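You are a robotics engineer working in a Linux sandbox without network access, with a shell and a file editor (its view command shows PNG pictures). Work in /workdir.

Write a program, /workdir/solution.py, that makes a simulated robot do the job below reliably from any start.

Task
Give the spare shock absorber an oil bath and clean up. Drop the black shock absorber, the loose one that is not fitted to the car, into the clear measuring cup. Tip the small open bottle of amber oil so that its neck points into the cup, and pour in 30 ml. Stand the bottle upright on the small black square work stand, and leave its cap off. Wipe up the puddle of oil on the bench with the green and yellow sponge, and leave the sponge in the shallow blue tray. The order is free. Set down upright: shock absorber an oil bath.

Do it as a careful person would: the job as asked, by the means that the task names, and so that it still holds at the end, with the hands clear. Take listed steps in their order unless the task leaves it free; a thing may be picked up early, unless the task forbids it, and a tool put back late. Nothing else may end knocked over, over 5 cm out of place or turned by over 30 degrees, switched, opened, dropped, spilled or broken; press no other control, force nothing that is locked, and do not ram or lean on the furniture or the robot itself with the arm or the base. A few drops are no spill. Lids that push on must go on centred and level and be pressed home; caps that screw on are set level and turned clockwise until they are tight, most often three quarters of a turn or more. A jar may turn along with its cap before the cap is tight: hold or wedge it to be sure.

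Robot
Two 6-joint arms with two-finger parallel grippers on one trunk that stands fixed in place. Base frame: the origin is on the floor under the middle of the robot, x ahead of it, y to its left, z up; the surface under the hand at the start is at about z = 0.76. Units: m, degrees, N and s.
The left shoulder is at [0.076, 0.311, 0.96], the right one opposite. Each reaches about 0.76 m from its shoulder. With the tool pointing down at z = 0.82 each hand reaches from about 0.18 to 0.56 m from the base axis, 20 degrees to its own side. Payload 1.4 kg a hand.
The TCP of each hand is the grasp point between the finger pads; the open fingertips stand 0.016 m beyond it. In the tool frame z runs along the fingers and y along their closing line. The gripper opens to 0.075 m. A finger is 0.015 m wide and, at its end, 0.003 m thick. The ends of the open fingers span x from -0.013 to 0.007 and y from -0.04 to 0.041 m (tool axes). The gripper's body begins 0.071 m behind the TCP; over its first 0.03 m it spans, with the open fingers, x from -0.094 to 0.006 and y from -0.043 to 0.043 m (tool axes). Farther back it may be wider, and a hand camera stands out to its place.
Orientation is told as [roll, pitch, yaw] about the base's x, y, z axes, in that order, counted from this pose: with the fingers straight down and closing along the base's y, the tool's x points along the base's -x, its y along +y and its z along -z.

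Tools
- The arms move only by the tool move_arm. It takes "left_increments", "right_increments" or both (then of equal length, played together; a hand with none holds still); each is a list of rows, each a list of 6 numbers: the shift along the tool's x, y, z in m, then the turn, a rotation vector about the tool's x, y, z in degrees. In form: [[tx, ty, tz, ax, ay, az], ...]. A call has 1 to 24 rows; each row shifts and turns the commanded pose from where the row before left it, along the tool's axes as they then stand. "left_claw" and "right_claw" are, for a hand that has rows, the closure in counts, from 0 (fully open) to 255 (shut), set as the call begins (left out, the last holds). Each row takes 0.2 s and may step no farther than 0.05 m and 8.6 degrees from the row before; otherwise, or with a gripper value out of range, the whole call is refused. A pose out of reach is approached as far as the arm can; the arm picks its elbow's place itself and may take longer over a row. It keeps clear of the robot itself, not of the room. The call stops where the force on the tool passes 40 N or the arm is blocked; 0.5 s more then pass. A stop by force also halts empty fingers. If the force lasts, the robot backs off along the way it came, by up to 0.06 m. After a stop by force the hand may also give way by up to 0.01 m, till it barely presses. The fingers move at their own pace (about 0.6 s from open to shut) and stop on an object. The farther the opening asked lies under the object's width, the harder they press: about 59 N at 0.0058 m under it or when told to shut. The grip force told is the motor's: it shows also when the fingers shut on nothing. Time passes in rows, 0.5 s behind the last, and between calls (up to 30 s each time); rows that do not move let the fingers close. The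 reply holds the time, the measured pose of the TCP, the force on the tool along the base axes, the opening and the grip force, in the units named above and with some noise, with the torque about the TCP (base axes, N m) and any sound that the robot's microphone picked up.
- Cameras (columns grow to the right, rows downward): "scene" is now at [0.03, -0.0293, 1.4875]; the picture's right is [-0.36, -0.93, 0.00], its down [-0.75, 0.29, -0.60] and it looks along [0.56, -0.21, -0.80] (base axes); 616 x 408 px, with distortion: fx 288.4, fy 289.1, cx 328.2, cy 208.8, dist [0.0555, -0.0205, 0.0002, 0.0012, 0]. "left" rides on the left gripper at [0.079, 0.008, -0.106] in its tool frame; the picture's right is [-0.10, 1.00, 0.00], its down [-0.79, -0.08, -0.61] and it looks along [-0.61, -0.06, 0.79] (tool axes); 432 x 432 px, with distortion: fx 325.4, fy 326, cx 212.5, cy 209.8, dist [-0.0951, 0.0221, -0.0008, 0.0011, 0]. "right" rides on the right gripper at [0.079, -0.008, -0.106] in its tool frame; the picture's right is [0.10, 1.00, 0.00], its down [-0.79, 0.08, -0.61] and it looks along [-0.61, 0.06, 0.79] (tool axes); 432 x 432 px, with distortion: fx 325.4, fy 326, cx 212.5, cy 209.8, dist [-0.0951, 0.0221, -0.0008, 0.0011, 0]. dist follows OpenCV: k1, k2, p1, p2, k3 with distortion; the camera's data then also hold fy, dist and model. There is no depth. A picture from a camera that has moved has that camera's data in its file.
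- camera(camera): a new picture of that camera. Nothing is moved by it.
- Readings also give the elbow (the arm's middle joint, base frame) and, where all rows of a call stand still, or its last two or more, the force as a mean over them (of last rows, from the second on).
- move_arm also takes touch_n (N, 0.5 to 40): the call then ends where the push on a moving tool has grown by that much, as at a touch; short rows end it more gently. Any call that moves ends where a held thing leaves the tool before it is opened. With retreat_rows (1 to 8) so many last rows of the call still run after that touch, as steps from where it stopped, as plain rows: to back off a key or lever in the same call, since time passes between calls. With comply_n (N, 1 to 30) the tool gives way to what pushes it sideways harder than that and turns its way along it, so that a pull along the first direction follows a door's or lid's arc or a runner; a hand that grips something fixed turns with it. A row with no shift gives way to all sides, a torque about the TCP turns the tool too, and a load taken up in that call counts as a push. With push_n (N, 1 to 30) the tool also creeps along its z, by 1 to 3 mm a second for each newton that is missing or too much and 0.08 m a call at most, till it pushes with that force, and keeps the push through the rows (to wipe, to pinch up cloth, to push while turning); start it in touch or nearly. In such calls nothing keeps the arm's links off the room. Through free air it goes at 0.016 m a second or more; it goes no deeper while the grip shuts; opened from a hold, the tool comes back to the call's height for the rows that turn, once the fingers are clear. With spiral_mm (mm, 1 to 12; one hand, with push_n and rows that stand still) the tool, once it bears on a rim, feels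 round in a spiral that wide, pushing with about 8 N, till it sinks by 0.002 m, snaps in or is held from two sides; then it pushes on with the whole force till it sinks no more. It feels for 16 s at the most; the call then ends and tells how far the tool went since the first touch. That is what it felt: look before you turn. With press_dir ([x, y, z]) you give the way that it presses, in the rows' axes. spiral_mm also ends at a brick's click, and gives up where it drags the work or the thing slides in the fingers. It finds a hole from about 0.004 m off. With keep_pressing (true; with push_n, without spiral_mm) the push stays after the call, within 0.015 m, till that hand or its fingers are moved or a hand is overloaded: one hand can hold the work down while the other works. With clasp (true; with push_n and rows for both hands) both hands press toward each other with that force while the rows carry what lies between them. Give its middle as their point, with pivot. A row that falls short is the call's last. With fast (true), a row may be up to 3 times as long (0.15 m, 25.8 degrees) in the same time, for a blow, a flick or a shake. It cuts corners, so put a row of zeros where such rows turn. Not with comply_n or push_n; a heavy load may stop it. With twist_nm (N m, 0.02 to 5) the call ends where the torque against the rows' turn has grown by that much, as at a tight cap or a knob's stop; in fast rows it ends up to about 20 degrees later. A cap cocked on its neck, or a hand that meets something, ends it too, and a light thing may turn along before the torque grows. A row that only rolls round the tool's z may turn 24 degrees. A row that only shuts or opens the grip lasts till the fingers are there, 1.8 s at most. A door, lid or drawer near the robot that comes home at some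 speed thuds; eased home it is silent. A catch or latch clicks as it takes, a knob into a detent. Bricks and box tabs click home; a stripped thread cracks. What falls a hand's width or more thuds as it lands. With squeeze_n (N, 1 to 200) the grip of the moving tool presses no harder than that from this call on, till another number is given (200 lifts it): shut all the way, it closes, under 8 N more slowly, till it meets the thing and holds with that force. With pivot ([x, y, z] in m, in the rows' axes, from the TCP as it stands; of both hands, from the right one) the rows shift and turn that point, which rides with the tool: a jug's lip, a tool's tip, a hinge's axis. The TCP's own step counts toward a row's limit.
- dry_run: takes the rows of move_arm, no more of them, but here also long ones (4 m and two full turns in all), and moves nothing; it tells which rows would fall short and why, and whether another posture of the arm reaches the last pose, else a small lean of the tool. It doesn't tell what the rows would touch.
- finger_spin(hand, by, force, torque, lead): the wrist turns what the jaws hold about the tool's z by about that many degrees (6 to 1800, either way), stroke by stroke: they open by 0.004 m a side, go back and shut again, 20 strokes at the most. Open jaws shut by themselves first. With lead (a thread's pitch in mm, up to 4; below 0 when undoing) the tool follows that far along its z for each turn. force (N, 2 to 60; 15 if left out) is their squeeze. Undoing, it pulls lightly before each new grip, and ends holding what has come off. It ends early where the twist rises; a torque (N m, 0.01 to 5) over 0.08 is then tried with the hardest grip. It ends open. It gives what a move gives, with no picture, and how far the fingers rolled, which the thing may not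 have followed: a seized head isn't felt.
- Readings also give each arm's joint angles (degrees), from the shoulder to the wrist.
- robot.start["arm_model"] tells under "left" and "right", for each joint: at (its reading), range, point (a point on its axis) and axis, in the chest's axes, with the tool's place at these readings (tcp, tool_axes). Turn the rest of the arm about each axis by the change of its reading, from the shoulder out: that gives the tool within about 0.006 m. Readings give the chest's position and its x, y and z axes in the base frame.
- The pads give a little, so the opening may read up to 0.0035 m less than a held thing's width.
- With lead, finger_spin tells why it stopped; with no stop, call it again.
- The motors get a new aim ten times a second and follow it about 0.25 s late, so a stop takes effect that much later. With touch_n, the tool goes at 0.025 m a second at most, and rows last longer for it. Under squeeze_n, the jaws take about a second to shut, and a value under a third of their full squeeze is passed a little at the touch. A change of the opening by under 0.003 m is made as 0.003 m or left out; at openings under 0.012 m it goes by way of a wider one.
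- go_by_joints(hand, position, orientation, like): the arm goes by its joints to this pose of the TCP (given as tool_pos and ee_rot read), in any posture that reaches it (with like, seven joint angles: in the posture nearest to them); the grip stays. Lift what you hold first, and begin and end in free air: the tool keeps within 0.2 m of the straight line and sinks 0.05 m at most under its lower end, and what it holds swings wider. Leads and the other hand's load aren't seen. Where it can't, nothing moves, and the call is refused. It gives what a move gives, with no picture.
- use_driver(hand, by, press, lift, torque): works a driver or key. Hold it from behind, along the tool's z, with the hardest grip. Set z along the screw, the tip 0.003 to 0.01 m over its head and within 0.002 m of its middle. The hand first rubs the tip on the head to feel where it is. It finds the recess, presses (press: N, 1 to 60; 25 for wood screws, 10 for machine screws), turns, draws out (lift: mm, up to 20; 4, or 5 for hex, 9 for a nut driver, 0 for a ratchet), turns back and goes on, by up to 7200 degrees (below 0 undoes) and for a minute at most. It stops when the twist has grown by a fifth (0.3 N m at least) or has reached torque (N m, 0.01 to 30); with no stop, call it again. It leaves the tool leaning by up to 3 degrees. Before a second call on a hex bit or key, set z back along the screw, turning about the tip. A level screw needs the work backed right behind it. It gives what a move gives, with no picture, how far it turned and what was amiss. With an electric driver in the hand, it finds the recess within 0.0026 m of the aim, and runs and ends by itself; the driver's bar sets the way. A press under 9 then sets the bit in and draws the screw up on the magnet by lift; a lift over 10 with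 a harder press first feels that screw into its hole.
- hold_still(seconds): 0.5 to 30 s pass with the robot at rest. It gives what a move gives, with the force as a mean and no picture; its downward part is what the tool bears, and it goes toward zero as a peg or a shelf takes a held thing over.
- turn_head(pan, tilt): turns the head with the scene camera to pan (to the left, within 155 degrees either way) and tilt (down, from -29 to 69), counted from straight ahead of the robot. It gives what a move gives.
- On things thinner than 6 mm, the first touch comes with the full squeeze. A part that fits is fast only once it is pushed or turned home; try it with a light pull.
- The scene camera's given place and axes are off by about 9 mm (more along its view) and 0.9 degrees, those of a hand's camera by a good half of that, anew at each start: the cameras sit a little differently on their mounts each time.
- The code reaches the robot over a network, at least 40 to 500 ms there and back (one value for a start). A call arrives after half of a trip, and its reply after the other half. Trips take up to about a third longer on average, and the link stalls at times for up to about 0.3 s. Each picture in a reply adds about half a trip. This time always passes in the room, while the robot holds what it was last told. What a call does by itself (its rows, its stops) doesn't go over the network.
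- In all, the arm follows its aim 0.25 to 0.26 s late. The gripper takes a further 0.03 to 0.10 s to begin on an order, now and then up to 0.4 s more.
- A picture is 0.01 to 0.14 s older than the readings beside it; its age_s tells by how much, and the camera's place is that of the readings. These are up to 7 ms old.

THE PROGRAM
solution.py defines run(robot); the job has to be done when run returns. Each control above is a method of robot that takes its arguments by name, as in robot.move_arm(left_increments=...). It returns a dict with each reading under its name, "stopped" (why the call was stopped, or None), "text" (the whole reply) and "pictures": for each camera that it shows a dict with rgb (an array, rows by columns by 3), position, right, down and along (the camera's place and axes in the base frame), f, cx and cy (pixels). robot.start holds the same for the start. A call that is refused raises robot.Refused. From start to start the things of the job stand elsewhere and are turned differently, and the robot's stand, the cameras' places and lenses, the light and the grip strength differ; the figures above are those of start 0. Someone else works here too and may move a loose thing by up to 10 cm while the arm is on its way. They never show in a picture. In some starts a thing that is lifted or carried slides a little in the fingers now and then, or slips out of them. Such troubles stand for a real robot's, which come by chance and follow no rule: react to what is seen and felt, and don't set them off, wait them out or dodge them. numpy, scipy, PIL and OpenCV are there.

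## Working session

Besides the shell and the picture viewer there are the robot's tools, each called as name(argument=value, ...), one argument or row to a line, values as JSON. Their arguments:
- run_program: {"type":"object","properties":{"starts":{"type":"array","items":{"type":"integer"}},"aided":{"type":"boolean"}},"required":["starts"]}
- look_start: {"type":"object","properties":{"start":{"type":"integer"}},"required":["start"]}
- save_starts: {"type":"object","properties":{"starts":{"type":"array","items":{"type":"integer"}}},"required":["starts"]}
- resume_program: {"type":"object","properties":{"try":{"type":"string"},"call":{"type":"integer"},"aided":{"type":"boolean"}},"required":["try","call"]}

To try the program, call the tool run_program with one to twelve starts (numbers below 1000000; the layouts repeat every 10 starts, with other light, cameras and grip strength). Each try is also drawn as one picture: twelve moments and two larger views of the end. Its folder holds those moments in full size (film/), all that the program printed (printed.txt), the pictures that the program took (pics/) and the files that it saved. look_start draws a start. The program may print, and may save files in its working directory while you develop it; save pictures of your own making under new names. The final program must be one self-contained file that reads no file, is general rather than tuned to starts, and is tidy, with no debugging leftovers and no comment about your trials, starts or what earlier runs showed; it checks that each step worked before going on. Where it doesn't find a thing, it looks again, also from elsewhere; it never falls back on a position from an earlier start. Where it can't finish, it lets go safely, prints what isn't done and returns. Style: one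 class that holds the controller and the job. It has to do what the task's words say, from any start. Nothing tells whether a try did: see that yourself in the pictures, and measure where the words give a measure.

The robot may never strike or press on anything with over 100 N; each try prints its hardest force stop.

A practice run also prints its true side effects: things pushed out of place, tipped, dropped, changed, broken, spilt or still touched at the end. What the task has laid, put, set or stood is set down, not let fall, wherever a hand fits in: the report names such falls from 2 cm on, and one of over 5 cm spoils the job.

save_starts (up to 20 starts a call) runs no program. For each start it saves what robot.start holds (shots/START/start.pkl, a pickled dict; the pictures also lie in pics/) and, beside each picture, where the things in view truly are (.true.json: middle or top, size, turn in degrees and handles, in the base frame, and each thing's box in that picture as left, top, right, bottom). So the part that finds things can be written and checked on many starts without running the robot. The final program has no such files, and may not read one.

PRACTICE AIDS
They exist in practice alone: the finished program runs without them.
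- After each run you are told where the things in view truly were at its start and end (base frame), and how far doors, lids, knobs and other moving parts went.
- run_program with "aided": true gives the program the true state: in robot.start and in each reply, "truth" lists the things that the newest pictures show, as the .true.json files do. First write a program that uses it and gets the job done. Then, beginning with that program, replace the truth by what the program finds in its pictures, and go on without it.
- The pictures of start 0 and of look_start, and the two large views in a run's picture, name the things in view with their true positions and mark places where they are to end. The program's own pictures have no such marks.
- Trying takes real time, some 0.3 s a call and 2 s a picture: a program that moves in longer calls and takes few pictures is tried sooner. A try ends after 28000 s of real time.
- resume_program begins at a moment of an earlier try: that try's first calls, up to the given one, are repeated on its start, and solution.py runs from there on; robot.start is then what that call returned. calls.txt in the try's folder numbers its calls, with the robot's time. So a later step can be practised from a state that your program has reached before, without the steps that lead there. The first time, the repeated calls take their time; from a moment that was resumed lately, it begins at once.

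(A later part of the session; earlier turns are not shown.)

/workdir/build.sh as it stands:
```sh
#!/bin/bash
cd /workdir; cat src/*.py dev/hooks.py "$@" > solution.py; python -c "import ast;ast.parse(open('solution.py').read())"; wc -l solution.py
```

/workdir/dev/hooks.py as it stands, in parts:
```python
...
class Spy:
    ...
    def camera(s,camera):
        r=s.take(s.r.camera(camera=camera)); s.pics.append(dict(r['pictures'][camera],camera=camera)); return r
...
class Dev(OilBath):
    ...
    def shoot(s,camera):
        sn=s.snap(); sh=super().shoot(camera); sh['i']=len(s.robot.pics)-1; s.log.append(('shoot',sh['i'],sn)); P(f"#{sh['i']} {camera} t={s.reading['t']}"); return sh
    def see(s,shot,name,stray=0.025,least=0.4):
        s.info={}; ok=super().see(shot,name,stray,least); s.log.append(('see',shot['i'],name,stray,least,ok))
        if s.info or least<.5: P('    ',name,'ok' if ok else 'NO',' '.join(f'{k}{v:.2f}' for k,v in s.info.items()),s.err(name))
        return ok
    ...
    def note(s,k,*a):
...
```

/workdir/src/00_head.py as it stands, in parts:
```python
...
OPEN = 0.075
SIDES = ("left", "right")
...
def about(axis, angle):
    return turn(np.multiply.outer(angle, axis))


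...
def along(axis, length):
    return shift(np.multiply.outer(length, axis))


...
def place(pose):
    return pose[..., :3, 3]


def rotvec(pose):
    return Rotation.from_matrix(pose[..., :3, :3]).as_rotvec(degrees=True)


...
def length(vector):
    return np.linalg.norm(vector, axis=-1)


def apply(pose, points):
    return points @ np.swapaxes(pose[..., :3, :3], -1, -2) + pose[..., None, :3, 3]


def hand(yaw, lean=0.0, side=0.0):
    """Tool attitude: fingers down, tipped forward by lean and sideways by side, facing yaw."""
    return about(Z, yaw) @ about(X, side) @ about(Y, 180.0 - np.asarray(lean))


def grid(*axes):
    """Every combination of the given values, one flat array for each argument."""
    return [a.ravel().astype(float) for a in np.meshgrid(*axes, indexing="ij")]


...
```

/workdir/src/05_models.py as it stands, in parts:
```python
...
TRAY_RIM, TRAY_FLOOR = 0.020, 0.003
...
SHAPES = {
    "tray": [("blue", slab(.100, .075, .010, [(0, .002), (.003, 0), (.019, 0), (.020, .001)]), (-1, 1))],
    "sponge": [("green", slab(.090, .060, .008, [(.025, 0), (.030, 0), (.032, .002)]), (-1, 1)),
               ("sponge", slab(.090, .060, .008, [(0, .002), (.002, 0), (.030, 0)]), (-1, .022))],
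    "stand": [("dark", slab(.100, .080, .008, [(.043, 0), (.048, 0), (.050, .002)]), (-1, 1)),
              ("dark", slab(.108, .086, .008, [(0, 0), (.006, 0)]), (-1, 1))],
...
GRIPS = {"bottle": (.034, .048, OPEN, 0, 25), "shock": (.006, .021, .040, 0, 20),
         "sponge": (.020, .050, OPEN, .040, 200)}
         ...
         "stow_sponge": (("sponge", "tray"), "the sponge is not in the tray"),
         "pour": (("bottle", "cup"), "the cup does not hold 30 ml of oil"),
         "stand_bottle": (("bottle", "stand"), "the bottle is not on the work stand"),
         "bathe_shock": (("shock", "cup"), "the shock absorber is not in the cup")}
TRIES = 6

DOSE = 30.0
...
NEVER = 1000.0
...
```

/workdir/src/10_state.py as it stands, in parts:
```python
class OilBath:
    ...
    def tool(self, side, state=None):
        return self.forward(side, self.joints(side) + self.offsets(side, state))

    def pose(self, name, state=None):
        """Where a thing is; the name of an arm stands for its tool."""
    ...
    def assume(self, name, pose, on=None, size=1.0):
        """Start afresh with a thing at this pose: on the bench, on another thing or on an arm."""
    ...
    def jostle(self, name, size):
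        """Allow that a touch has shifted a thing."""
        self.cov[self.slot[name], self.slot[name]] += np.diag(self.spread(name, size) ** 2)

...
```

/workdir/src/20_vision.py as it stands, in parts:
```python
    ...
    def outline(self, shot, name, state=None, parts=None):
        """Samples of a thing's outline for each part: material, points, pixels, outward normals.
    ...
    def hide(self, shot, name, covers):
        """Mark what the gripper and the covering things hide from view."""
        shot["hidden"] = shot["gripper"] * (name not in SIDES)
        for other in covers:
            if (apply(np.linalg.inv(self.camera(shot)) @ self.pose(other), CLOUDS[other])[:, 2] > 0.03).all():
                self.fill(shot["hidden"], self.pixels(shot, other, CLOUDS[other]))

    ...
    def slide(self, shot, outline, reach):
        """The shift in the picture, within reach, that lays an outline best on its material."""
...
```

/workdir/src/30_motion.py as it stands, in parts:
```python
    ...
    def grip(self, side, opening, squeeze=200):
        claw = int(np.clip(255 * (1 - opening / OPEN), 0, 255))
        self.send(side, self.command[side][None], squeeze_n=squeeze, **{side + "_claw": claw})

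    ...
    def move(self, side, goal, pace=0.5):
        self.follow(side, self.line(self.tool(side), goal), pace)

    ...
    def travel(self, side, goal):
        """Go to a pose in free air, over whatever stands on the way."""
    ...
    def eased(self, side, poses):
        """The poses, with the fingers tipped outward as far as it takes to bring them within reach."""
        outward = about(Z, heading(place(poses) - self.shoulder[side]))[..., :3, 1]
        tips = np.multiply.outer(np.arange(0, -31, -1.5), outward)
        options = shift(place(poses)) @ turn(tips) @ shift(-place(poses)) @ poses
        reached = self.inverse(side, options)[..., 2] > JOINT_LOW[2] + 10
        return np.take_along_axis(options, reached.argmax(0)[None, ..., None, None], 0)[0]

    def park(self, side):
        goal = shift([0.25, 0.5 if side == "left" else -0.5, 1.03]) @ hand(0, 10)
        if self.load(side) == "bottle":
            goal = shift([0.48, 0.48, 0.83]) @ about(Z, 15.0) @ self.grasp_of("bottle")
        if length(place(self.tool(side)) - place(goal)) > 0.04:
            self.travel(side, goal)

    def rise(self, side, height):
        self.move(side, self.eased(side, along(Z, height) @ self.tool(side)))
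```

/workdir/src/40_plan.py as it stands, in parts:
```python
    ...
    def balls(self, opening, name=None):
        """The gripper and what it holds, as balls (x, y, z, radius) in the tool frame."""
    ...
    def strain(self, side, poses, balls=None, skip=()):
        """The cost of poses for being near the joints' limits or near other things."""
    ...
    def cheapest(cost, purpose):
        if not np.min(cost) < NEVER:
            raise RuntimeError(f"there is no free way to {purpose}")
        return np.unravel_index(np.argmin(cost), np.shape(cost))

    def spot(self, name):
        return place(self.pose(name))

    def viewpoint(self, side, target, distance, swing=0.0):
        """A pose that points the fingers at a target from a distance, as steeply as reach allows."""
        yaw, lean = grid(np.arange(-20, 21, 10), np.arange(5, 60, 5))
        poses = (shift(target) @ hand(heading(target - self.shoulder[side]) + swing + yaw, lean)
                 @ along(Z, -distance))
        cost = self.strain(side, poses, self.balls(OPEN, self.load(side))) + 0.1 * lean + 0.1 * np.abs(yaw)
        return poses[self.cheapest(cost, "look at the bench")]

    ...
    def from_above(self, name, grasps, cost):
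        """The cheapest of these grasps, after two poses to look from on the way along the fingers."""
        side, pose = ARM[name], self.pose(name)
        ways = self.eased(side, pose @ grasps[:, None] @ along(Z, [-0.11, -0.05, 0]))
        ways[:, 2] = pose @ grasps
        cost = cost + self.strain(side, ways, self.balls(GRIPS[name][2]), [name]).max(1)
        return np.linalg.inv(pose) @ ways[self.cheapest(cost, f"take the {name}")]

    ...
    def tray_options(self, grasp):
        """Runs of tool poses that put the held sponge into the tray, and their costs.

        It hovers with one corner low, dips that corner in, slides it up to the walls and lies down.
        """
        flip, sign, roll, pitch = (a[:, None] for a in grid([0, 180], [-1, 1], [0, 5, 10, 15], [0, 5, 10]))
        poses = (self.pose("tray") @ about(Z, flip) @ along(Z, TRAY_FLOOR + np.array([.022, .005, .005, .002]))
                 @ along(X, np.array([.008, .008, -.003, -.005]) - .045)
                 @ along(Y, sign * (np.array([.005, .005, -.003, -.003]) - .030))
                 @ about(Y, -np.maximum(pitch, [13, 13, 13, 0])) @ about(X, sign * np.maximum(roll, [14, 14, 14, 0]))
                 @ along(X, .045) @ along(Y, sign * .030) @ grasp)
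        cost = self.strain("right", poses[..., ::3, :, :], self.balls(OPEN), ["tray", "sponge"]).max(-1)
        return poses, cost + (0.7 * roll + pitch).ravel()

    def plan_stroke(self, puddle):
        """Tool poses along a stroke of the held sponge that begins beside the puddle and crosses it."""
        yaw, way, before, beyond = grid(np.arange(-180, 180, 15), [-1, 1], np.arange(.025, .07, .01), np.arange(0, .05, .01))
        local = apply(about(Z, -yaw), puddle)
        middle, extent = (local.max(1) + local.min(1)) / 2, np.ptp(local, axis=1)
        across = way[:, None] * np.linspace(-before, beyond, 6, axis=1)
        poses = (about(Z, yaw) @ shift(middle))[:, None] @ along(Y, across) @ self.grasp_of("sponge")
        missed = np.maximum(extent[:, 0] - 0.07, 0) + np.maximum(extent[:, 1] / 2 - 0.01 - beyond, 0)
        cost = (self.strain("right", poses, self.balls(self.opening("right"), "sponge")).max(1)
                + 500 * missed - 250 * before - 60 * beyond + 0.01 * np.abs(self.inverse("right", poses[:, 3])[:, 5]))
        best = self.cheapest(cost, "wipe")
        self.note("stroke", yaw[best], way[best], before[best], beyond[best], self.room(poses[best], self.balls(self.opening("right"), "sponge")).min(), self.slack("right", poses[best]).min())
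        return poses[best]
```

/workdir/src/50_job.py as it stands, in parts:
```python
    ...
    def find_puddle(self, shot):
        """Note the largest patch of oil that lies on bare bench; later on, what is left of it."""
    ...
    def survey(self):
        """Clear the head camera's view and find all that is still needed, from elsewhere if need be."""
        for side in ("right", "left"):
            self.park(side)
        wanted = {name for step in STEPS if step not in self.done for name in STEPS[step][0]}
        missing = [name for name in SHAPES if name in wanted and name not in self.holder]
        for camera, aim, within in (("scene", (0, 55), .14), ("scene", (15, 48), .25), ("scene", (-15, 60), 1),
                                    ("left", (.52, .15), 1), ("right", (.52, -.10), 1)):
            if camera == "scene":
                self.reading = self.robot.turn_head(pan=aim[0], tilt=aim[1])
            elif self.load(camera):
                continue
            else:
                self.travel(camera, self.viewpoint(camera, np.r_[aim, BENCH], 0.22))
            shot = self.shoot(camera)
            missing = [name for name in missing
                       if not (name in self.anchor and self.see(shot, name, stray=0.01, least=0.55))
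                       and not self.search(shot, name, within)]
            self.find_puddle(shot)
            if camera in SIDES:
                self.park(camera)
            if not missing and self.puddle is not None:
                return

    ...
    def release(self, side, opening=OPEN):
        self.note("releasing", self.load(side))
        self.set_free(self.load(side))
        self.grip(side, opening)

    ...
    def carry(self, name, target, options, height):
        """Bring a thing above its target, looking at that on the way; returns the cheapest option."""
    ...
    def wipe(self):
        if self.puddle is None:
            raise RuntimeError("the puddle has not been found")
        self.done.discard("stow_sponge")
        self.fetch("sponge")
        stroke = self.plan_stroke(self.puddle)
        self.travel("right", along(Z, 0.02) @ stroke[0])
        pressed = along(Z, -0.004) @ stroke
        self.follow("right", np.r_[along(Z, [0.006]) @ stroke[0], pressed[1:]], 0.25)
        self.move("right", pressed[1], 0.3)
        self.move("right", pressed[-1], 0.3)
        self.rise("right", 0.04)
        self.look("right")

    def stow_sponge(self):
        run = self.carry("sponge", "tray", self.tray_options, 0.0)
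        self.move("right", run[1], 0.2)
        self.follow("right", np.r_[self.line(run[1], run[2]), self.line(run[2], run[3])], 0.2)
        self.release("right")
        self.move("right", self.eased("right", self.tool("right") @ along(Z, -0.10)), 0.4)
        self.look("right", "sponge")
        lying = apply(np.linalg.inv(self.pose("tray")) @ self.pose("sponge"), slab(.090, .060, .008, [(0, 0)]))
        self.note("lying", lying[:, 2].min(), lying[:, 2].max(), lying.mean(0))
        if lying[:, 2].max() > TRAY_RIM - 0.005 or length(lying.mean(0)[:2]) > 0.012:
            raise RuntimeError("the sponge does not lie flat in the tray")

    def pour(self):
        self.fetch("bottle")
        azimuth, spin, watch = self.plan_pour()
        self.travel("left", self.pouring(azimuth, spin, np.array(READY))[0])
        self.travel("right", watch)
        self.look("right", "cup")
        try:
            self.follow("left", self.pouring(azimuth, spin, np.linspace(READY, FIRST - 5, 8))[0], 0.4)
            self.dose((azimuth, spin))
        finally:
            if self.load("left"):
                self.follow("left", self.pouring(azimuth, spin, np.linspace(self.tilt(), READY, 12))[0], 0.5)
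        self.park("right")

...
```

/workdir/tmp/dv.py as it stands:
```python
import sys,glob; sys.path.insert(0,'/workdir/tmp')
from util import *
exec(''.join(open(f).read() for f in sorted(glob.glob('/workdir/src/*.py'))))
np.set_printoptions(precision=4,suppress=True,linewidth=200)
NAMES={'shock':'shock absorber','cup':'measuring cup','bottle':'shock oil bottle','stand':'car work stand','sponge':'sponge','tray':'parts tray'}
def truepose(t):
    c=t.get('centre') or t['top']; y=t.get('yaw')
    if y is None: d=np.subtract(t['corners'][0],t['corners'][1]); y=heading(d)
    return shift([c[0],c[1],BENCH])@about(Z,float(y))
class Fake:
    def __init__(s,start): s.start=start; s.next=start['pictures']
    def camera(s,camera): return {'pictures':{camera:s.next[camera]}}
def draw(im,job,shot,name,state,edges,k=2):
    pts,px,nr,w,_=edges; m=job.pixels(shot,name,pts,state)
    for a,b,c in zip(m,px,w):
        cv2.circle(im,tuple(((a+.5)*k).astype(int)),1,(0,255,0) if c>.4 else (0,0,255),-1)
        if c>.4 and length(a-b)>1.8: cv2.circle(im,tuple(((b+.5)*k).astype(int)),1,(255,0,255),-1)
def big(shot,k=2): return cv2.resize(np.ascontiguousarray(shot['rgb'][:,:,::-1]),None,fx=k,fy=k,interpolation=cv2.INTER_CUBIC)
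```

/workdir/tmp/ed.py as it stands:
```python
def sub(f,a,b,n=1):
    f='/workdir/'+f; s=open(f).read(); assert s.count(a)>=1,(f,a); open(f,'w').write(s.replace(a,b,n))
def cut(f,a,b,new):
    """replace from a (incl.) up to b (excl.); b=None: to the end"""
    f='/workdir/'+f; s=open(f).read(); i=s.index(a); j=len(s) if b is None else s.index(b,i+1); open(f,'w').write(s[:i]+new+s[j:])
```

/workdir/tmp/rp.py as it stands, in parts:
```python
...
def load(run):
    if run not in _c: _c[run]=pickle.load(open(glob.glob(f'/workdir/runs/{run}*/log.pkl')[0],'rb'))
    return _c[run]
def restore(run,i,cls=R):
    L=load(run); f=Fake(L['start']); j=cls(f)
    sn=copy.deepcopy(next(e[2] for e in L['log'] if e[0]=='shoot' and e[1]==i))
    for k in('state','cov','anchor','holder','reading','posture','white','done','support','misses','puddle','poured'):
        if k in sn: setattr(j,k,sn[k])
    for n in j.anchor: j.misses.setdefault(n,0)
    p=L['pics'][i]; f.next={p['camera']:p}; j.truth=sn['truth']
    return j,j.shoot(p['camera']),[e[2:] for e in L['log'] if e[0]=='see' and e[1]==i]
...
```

```bash
cd /workdir
cd tmp; cat > fl.py <<'EOF'
from rp import *
np.set_printoptions(precision=1,suppress=True,linewidth=200)
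ims=[]
for f in sorted(glob.glob('/workdir/runs/01[67]*/log.pkl')):
    run=f.split('/')[-2]; L=load(run); prev=None
    for e in L['log']:
        if e[0]!='shoot': continue
        sn=e[2]
        if L['pics'][e[1]]['camera']=='right' and sn['support'].get('sponge')=='tray' and prev!='tray' :
            j,sh,sees=restore(run,e[1]); tr,sp=j.truth['parts tray'],j.truth['sponge']
            j.jostle('tray',.2); j.last=None; a=j.see(sh,'tray'); qa=j.last and j.last[4]; j.last=None
            b=j.see(sh,'sponge'); qb=j.last and j.last[4]
            rel=np.linalg.inv(j.pose('tray'))@j.pose('sponge')
            j.hide(sh,'tray',[])
            o,vis=j.outline(sh,'tray',parts=[('green',SHAPES['sponge'][0][1]+Z*.004,(-1,1))])
            off,score=j.slide(sh,o,4)
            eye=place(j.camera(sh))-j.spot('tray')
            d=apply(about(Z,-tr['yaw']),np.array([sp['centre']])-tr['centre'])[0]*1000
            print(run,e[1],'z%.0f'%(sp['centre'][2]*1000-760),d[:2],'| tray',a,qa and round(qa,2),(j.spot('tray')[:2]-tr['centre'][:2])*1000,'| sp',b,qb and round(qb,2),place(rel)*1000,rotvec(rel@about(Z,180. if rel[0,0]<0 else 0.)),'| flat %.2f'%score,off,'obl %.0f d %.2f'%(np.degrees(np.arccos(eye[2]/length(eye))),length(eye)))
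        if L['pics'][e[1]]['camera']=='right': prev=sn['support'].get('sponge')
EOF
python fl.py
```

```text
016_start30 12 z27 [0. 0.] | tray True 0.63 [ 7.8 -0.4] | sp True 0.72 [ 1.4 -0.2 10.8] [ 1.2 -2.5  1.6] | flat 0.48 [ 4. -4.] obl 34 d 0.25
016_start30 22 z27 [-0.7 -1.2] | tray True 0.7 [9.2 2.9] | sp True 0.96 [-5.3 -2.2 20.5] [ 0.3 -7.9  0.2] | flat 0.49 [ 4. -4.] obl 32 d 0.26
016_start30 32 z33 [ 1.2 -0.7] | tray True 0.44 [8.7 1.7] | sp True 0.69 [8.6 1.  9.4] [-2.8 -2.5  4.8] | flat 0.47 [0. 0.] obl 33 d 0.26
016_start31 21 z35 [ 0.6 17.8] | tray True 0.71 [-1.8  6.4] | sp True 0.99 [ 12.2 -18.1  28.2] [-4.4  1.3  9.8] | flat 0.01 [0. 0.] obl 45 d 0.26
016_start31 31 z27 [1.8 2.4] | tray True 0.79 [-1.2  7.9] | sp True 0.74 [ 6.9 -0.  21. ] [-0.1  7.9  0.8] | flat 0.51 [-4. -4.] obl 45 d 0.26
016_start31 42 z27 [ 0.8 -2.1] | tray False 0.35 [9.6 9.6] | sp True 0.72 [14.2 11.8 20.8] [0.1 5.8 2.7] | flat 0.06 [-2.  0.] obl 44 d 0.26
016_start31 52 z32 [ 0.  -1.4] | tray True 0.61 [0.2 7.9] | sp True 1.0 [10.2 -1.7 26. ] [-12.6   7.6  -2.5] | flat 0.34 [2. 4.] obl 44 d 0.26
016_start32 12 z32 [-0.6 -0.8] | tray True 0.51 [-6.5 -2.5] | sp True 0.68 [-7.5  1.4 10.8] [-3.7  3.  -3.7] | flat 0.36 [-2.  4.] obl 44 d 0.26
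016_start33 12 z27 [-0.2 -1. ] | tray True 0.64 [-8.7 -3. ] | sp True 0.74 [ 1.6  0.7 11. ] [ 1.  -4.5  3.1] | flat 0.51 [-4. -4.] obl 37 d 0.26
016_start33 22 z27 [-1.   0.2] | tray True 0.58 [-6.3 -1.2] | sp True 0.98 [-5.8 -0.6 23.1] [ 0.8 -6.2 -2.1] | flat 0.49 [ 4. -4.] obl 27 d 0.26
016_start33 32 z27 [-1.   0.2] | tray True 0.7 [-5.8 -4.4] | sp True 0.99 [-6.3 -1.1 25.1] [ 0.7 -5.3  2.9] | flat 0.49 [-4. -4.] obl 27 d 0.27
016_start33 42 z28 [-3.1 -0.6] | tray True 0.73 [-5.3 -2.6] | sp True 0.99 [-3.9 -1.5 23.3] [-0.3 -6.6  2.4] | flat 0.52 [-4. -4.] obl 26 d 0.27
016_start33 52 z27 [-1.1 -0.9] | tray True 0.47 [-5.8 -1.9] | sp True 0.96 [-5.  -0.3 23.3] [ 0.5 -5.   2.8] | flat 0.50 [-4. -4.] obl 26 d 0.27
016_start33 62 z27 [-0.1 -1. ] | tray True 0.48 [-6.6 -2.1] | sp True 1.0 [-5.2 -0.7 22.4] [-0.4 -6.2  1.2] | flat 0.50 [-4. -4.] obl 26 d 0.26
016_start34 15 z27 [ 0.6 -1.3] | tray True 0.77 [2.4 3.1] | sp True 0.69 [ 4.  -2.3 10.1] [-1.9 -3.7 -0.9] | flat 0.51 [ 4. -4.] obl 39 d 0.26
016_start35 21 z27 [-0.3  0.9] | tray True 0.59 [-5.  -4.3] | sp True 0.73 [ 5.3  0.8 17.9] [-0.3  4.9 -2.9] | flat 0.47 [ 4. -4.] obl 56 d 0.26
016_start36 12 z28 [2.8 0.4] | tray True 0.65 [14.9 10.7] | sp True 0.74 [-6.6 -0.7 17.5] [ 0.4 -8.3  2.9] | flat 0.50 [-4. -4.] obl 57 d 0.25
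016_start36 23 z28 [3.6 0. ] | tray True 0.61 [14.6 10.1] | sp True 0.75 [-6.9 -0.8 18.4] [ 0.6 -8.6  2.4] | flat 0.51 [-4. -4.] obl 56 d 0.26
016_start36 33 z28 [ 3.1 -0.7] | tray True 0.6 [14.8 11.1] | sp True 0.76 [-8.7 -0.6 18.3] [ 0.3 -8.4  1.7] | flat 0.51 [-4. -4.] obl 56 d 0.26
016_start36 44 z27 [2.7 0.8] | tray True 0.65 [13.6  8.3] | sp True 0.71 [ 6.5  0.8 11. ] [ 0.8 -3.4  3.6] | flat 0.52 [-2. -4.] obl 46 d 0.26
016_start37 13 z32 [ 0.3 -0.9] | tray True 0.53 [-4.9 -2.7] | sp True 0.92 [-7.5 -3.  25.9] [-12.6  -6.9   1.4] | flat 0.43 [0. 0.] obl 37 d 0.26
016_start37 24 z27 [0.6 1.3] | tray True 0.67 [-6.7 -2.9] | sp True 0.71 [ 1.4 -1.2 10.5] [ 0.6 -5.4 -0.3] | flat 0.47 [ 4. -4.] obl 36 d 0.26
016_start38 24 z27 [0. 0.] | tray True 0.7 [-1.7 -0.8] | sp True 0.74 [ 0.8  0.7 11.1] [ 0.7 -4.8  2.1] | flat 0.48 [ 0. -4.] obl 36 d 0.26
016_start38 36 z27 [-0.9  0.3] | tray True 0.68 [-1.  -1.5] | sp True 0.7 [ 3.9  0.4 10.1] [ 0.8 -2.7  3.4] | flat 0.49 [-4. -4.] obl 33 d 0.26
016_start39 21 z34 [-1.5 -9.3] | tray True 0.53 [3.8 0.5] | sp True 0.73 [ -9.5 -11.8  25.8] [-14.7  -4.4  -1.8] | flat 0.46 [-4.  0.] obl 36 d 0.26
016_start39 28 z32 [0.5 1.3] | tray True 0.6 [3.6 0.7] | sp True 0.99 [-9.1 -3.5 24.8] [-14.3  -8.9   3. ] | flat 0.43 [2. 4.] obl 45 d 0.26
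016_start39 39 z32 [0.4 1.4] | tray True 0.51 [4.4 1.8] | sp True 0.95 [-5.6 -3.1 24.1] [-13.7  -7.9   2.5] | flat 0.46 [4. 0.] obl 36 d 0.26
016_start39 50 z32 [0.4 1.4] | tray True 0.62 [5.1 1.9] | sp True 0.97 [-6.1 -2.7 25.1] [-13.8  -8.5   3.8] | flat 0.44 [4. 4.] obl 37 d 0.26
016_start39 58 z34 [-0.2  8.9] | tray True 0.45 [ 6.  -0.5] | sp True 0.69 [-3.5  7.9  9.1] [3.4 0.3 1.3] | flat 0.52 [ 4. -4.] obl 35 d 0.26
016_start39 69 z27 [ 0.4 -0.9] | tray True 0.6 [5.3 2.9] | sp True 1.0 [-5.   1.6 20.6] [-1.8 -8.2  0.5] | flat 0.45 [ 4. -4.] obl 30 d 0.26
017_start40 8 z22 [ 0.5 -1.9] | tray True 0.81 [7.4 9.4] | sp True 1.0 [-2.1 -0.7  6.4] [-2.1  2.2 -0.1] | flat 0.98 [0. 4.] obl 34 d 0.24
017_start43 8 z20 [-0.2 -1. ] | tray True 0.54 [ 2.8 -8.6] | sp True 0.7 [-3.1  0.3  6.2] [1.5 3.2 0.6] | flat 0.53 [0. 0.] obl 30 d 0.23
017_start44 8 z20 [ 0.1 -2.2] | tray True 0.56 [4.1 3.8] | sp True 0.99 [1.1 1.4 6.6] [-2.  -0.4  0.2] | flat 1.00 [0. 0.] obl 38 d 0.24
017_start47 8 z22 [-0.6  1.9] | tray True 0.66 [-7.  -2.5] | sp True 0.99 [-1.3 -0.5  6.1] [-2.   2.1 -0.5] | flat 0.94 [0. 0.] obl 25 d 0.25
017_start48 8 z20 [0.7 1.9] | tray True 0.48 [4.4 4.6] | sp True 0.97 [-3.8 -1.3  6.1] [-1.   1.  -0.2] | flat 0.55 [0. 0.] obl 20 d 0.24
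017_start49 8 z22 [3.2 7.9] | tray True 0.6 [5.4 1.2] | sp True 0.51 [ 2.9 14.6 12.3] [ 4.9 -5.3 13.8] | flat 0.32 [4. 4.] obl 36 d 0.25
```

```bash
cd /workdir; cat tmp/ed.py; cat > tmp/e9.py <<'EOF'
from ed import *
sub('05_models.py','''         "pour": (("bottle", "cup")''','''         "seat_sponge": ((), "the sponge does not lie flat in the tray"),
         "pour": (("bottle", "cup")''')
sub('40_plan.py','''along(Z, TRAY_FLOOR + np.array([.022, .005, .005, .002]))
                 @ along(X, np.array([.008, .008, -.003, -.005]) - .045)
                 @ along(Y, sign * (np.array([.005, .005, -.003, -.003]) - .030))
                 @ about(Y, -np.maximum(pitch, [13, 13, 13, 0])) @ about(X, sign * np.maximum(roll, [14, 14, 14, 0]))''',
'''along(Z, TRAY_FLOOR + np.array([.022, .004, 0, 0]))
                 @ along(X, np.array([.008, .008, -.003, -.003]) - .045)
                 @ along(Y, sign * (np.array([.005, .005, -.002, 0]) - .030))
                 @ about(Y, -np.maximum(pitch, [13, 13, 13, 0])) @ about(X, sign * np.maximum(roll, [14, 14, 4, 0]))''')
sub('40_plan.py','''self.balls(GRIPS[name][2]), [name]).max(1)''','''self.balls(GRIPS[name][2]), [name, self.support.get(name)]).max(1)''')
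sub('40_plan.py','''    def plan_stroke(self''','''    def plan_presses(self):
        """Tool poses with the fingertips on the tray's floor under each end of the sponge, the high end first."""
        tray = self.pose("tray")
        high = np.sign(tray[:3, 0] @ self.pose("sponge")[:3, 0])
        yaw, lean, side = grid(np.arange(-180, 180, 15), np.arange(-30, 46, 5), np.arange(-20, 21, 5))
        poses = (tray @ along(X, high * np.array([.027, -.022])) @ along(Z, TRAY_FLOOR)
                 @ hand(yaw, lean, side)[:, None] @ along(Z, -0.016))
        cost = self.strain("right", along(Z, [[[.022]], [[.07]]]) @ poses, self.balls(PRESS_OPENING), ["tray", "sponge"])
        return poses[self.cheapest(cost.max((0, 2)) + 0.1 * np.abs(lean) + 0.6 * np.abs(side)
                                   + 20 * np.sin(np.radians(yaw)) ** 2, "press the sponge in")]

    def plan_stroke(self''')
sub('05_models.py','''TRIES = 6''','''TRIES = 6
PRESS_OPENING = 0.034''')
cut('50_job.py','    def stow_sponge','    def pour(self)','''    def look_at_tray(self):
        """Tell how the sponge lies in the tray: its offset and how far it is turned."""
        self.jostle("tray", 0.2)
        shot = self.shoot("right")
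        self.see(shot, "tray", stray=0.005, least=0.35)
        if not self.see(shot, "sponge"):
            raise RuntimeError("the sponge is not to be seen at the tray")
        lying = np.linalg.inv(self.pose("tray")) @ self.pose("sponge")
        self.note("lying", place(lying), lying[1, 0])
        return np.abs(place(lying)), np.degrees(np.arcsin(abs(lying[1, 0])))

    def stow_sponge(self):
        for pose in self.carry("sponge", "tray", self.tray_options, 0.0)[1:]:
            self.move("right", pose, 0.2)
        self.release("right")
        self.rise("right", 0.025)
        self.move("right", self.eased("right", self.tool("right") @ along(Z, -0.08)), 0.4)
        offset, turned = self.look_at_tray()
        if self.support.get("sponge") != "tray" or offset[0] > 0.015 or offset[1] > 0.007 or turned > 8:
            raise RuntimeError("the sponge lies askew on the tray")

    def seat_sponge(self):
        """The sponge is a tight fit, so that one end stays on the rim until it is pressed in."""
        if self.support.get("sponge") != "tray":
            raise RuntimeError("the sponge is not at the tray")
        view = self.viewpoint("right", self.spot("tray"), 0.13)
        self.travel("right", view)
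        self.look_at_tray()
        self.grip("right", PRESS_OPENING)
        for pose in self.plan_presses():
            self.travel("right", along(Z, 0.065) @ pose)
            self.move("right", along(Z, 0.005) @ pose, 0.15)
            self.move("right", along(Z, 0.065) @ pose, 0.4)
        self.travel("right", view)
        self.grip("right", OPEN)
        self.assume("sponge", self.pose("tray") @ along(Z, TRAY_FLOOR), "tray")
        if self.look_at_tray()[0][2] > TRAY_FLOOR + 0.005:
            raise RuntimeError("the sponge still rests on the rim")

''')
sub('50_job.py','''        self.done.discard("stow_sponge")
''','')
sub('50_job.py','''            self.find_puddle(shot)
            if camera in SIDES:
                self.park(camera)
            if not missing and self.puddle is not None:''','''            wiping = self.support.get("sponge") != "tray"
            if wiping:
                self.find_puddle(shot)
            if camera in SIDES:
                self.park(camera)
            if not missing and not (wiping and self.puddle is None):''')
EOF
cd tmp; python e9.py; cd ..; ./build.sh; cat tmp/t2.py
```

```text
def sub(f,a,b,n=1):
    f='/workdir/'+f; s=open(f).read(); assert s.count(a)>=1,(f,a); open(f,'w').write(s.replace(a,b,n))
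def cut(f,a,b,new):
    """replace from a (incl.) up to b (excl.); b=None: to the end"""
    f='/workdir/'+f; s=open(f).read(); i=s.index(a); j=len(s) if b is None else s.index(b,i+1); open(f,'w').write(s[:i]+new+s[j:])
1334 solution.py
exec(open('tmp/dv.py').read())
import time
def layout(n):
    T={}
    for m in range(n,60,10):
      for c in ['scene','left','right']:
        for t in json.load(open(f'/workdir/shots/{m}/pics/000_{c}.true.json'))['things']: T.setdefault(t['name'],t)
    return {k:truepose(T[v]) for k,v in NAMES.items()}
import pickle,functools
@functools.cache
def puddle(n):
    L=pickle.load(open(f'/workdir/runs/016_start3{n}/log.pkl','rb')); sn=[e[2] for e in L['log'] if e[0]=='shoot' and e[2]['puddle'] is not None][0]
    j=OilBath(Fake(L['start'])); j.anchor,j.state=sn['anchor'],sn['state']
    return sn['puddle']+(place(layout(n)['sponge'])-j.spot('sponge'))*(1,1,0)
def desc(T):
    z=T[:3,2]; y=T[:3,1]; yaw=heading(y)-90; L=about(Z,-yaw)@T
    return f"y{(yaw+180)%360-180:.0f} l{np.degrees(np.arctan2(L[0,2],np.hypot(L[1,2],L[2,2]))):.0f} s{np.degrees(np.arcsin(y[2])):.0f}"
def sethold(job,name,T,side):
    q=job.inverse(side,T); r=Rotation.from_matrix((T@about(Y,180.))[:3,:3]).as_euler('xyz',degrees=True)
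    job.reading=dict(job.reading,**{side+'_tool_pos':place(T),side+'_ee_rot':r,side+'_opening':{'bottle':.043,'shock':.015,'sponge':.04}[name]})
    P=job.pose(name); yaw=heading(T[:3,1])-90
    if name=='bottle': P=shift(place(P))@about(Z,yaw)
    elif P[:3,1]@T[:3,1]<0: P=P@about(Z,180.)
    job.assume(name,P,side)
def setpose(job,side,T,op):
    r=Rotation.from_matrix((T@about(Y,180.))[:3,:3]).as_euler('xyz',degrees=True)
    job.reading=dict(job.reading,**{side+'_tool_pos':place(T),side+'_ee_rot':r,side+'_opening':op})
def van(job,side,name,goal):
    job.shoot(side); V=job.vantage(side,name,goal); sh=job.shots[side]
    px=job.lens(sh,apply(np.linalg.inv(V@job.mount[side])@job.pose(name),CLOUDS[name]))
    return f"van{np.round((place(V)-place(goal))*100).astype(int)}b{length(rotvec(np.linalg.inv(goal)@V)):.0f} hid{job.sample(sh['hidden'].astype(np.float32),px,1).mean():.2f}"
if __name__=='__main__':
  for n in range(10):
    job=OilBath(Fake(shot(n))); t=time.time(); job.shoot('scene'); job.shots['scene']['colour'][:]=1
    for k,v in layout(n).items(): job.assume(k,v)
    job.note=lambda k,*a: print('   ',k,*[np.round(x,3) for x in a])
    job.puddle=puddle(n)
    T=job.pose('sponge')@job.plan_sponge()[-1]; sethold(job,'sponge',T,'right'); P,c=job.tray_options(job.grasp_of('sponge')); i=c.argmin()
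    o=[n,'sponge',desc(T),'tray',desc(P[i][0]),desc(P[i][3]),round(c[i],1),van(job,'right','tray',P[i][0])]
    W=job.plan_stroke(job.puddle); o+=['wipe',desc(W[0]),round(length(place(W[0])-place(W[-1])),3)]
    job.assume("sponge",job.pose("tray")@along(Z,.006),"tray"); setpose(job,"right",shift([.25,-.5,1.03])@hand(0,10),.075)
    T=job.pose('bottle')@job.plan_bottle()[-1]; sethold(job,'bottle',T,'left'); job.plan_pour(); P,c=job.stand_options(job.grasp_of('bottle'))
    o+=['\n  bottle',desc(T),'stand',round(c.min(),1),van(job,'left','stand',P[c.argmin()])]; job.assume('bottle',job.pose('stand')@along(Z,.05),'stand')
    T=job.pose('shock')@job.plan_shock()[-1]; sethold(job,'shock',T,'left'); g=job.grasp_of('shock'); P,c=job.bath_options(g); i=c.argmin(); S=P[i]@np.linalg.inv(g)
    o+=['| shock',desc(T),'in',desc(P[i]),'tilt',round(np.degrees(np.arccos(S[2,0]))),'tip',round((apply(S,np.array([[-.0305,0,.008]]))[0,2]-BENCH)*1000),round(c[i],1),van(job,'left','cup',P[i]),f'{time.time()-t:.1f}s']
    print(*o)Traceback (most recent call last):
  File "/workdir/tmp/e9.py", line 2, in <module>
    sub('05_models.py','''         "pour": (("bottle", "cup")''','''         "seat_sponge": ((), "the sponge does not lie flat in the tray"),
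    ~~~^^^^^^^^^^^^^^^^^^^^^^^^^^^^^^^^^^^^^^^^^^^^^^^^^^^^^^^^^^^^^^^^^^^^^^^^^^^^^^^^^^^^^^^^^^^^^^^^^^^^^^^^^^^^^^^^^^^^^^^^^^^^^^^^^^^^^^
             "pour": (("bottle", "cup")''')
             ^^^^^^^^^^^^^^^^^^^^^^^^^^^^^^
  File "/workdir/tmp/ed.py", line 2, in sub
    f='/workdir/'+f; s=open(f).read(); assert s.count(a)>=1,(f,a); open(f,'w').write(s.replace(a,b,n))
                       ~~~~^^^
FileNotFoundError: [Errno 2] No such file or directory: '/workdir/05_models.py'
```

```bash
cd /workdir/tmp; sed -i "s#f='/workdir/'+f#f='/workdir/'+('src/' if f[0].isdigit() else '')+f#" ed.py; python e9.py; cd ..; ./build.sh; sed -i 's/setpose(job,"right",shift(\[.25,-.5,1.03\])@hand(0,10),.075)/o+=["press",desc(job.plan_presses()[0])]; &/' tmp/t2.py; python tmp/t2.py | grep -v "^  "
```

```text
1375 solution.py
0 sponge y-6 l20 s0 tray y73 l33 s-14 y76 l20 s-0 0.0 van[ 8 -4  5]b0 hid0.25 wipe y45 l20 s-0 0.105 press y76 l25 s0 
1 sponge y108 l30 s5 tray y-47 l44 s18 y-51 l30 s10 3.5 van[-4  8  8]b0 hid0.22 wipe y30 l30 s5 0.055 press y-36 l40 s0 
2 sponge y99 l30 s0 tray y-48 l43 s14 y-51 l30 s0 0.0 van[-4  8  8]b0 hid0.22 wipe y45 l30 s0 0.085 press y-51 l20 s0 
3 sponge y-47 l20 s0 tray y10 l33 s-14 y13 l20 s-0 0.0 van[-4 -4  5]b0 hid0.28 wipe y120 l20 s-0 0.065 press y13 l20 s0 
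4 sponge y90 l20 s-15 tray y103 l35 s-28 y110 l20 s-15 0.8 van[0 0 5]b20 hid0.30 wipe y60 l20 s-15 0.085 press y-40 l40 s0 
5 sponge y-49 l40 s10 tray y-17 l53 s-4 y-16 l40 s10 0.0 van[-8  8  5]b0 hid0.04 wipe y45 l40 s10 0.085 press y-16 l40 s0 
6 sponge y-50 l40 s0 tray y35 l53 s-14 y38 l40 s0 0.0 van[-4 -8  5]b0 hid0.00 wipe y-15 l40 s0 0.095 press y38 l40 s0 
7 sponge y-40 l20 s0 tray y69 l33 s-14 y72 l20 s0 0.0 van[ 8 -4  8]b40 hid0.04 wipe y45 l20 s0 0.105 press y-93 l-10 s0 
8 sponge y119 l20 s0 tray y20 l33 s-14 y23 l20 s-0 0.0 van[ 0 -4  5]b20 hid0.25 wipe y60 l20 s-0 0.105 press y23 l10 s0 
9 sponge y106 l20 s0 tray y64 l33 s-14 y67 l20 s0 0.5 van[ 0 -8  8]b0 hid0.28 wipe y15 l20 s0 0.105 press y-113 l-15 s0 
```

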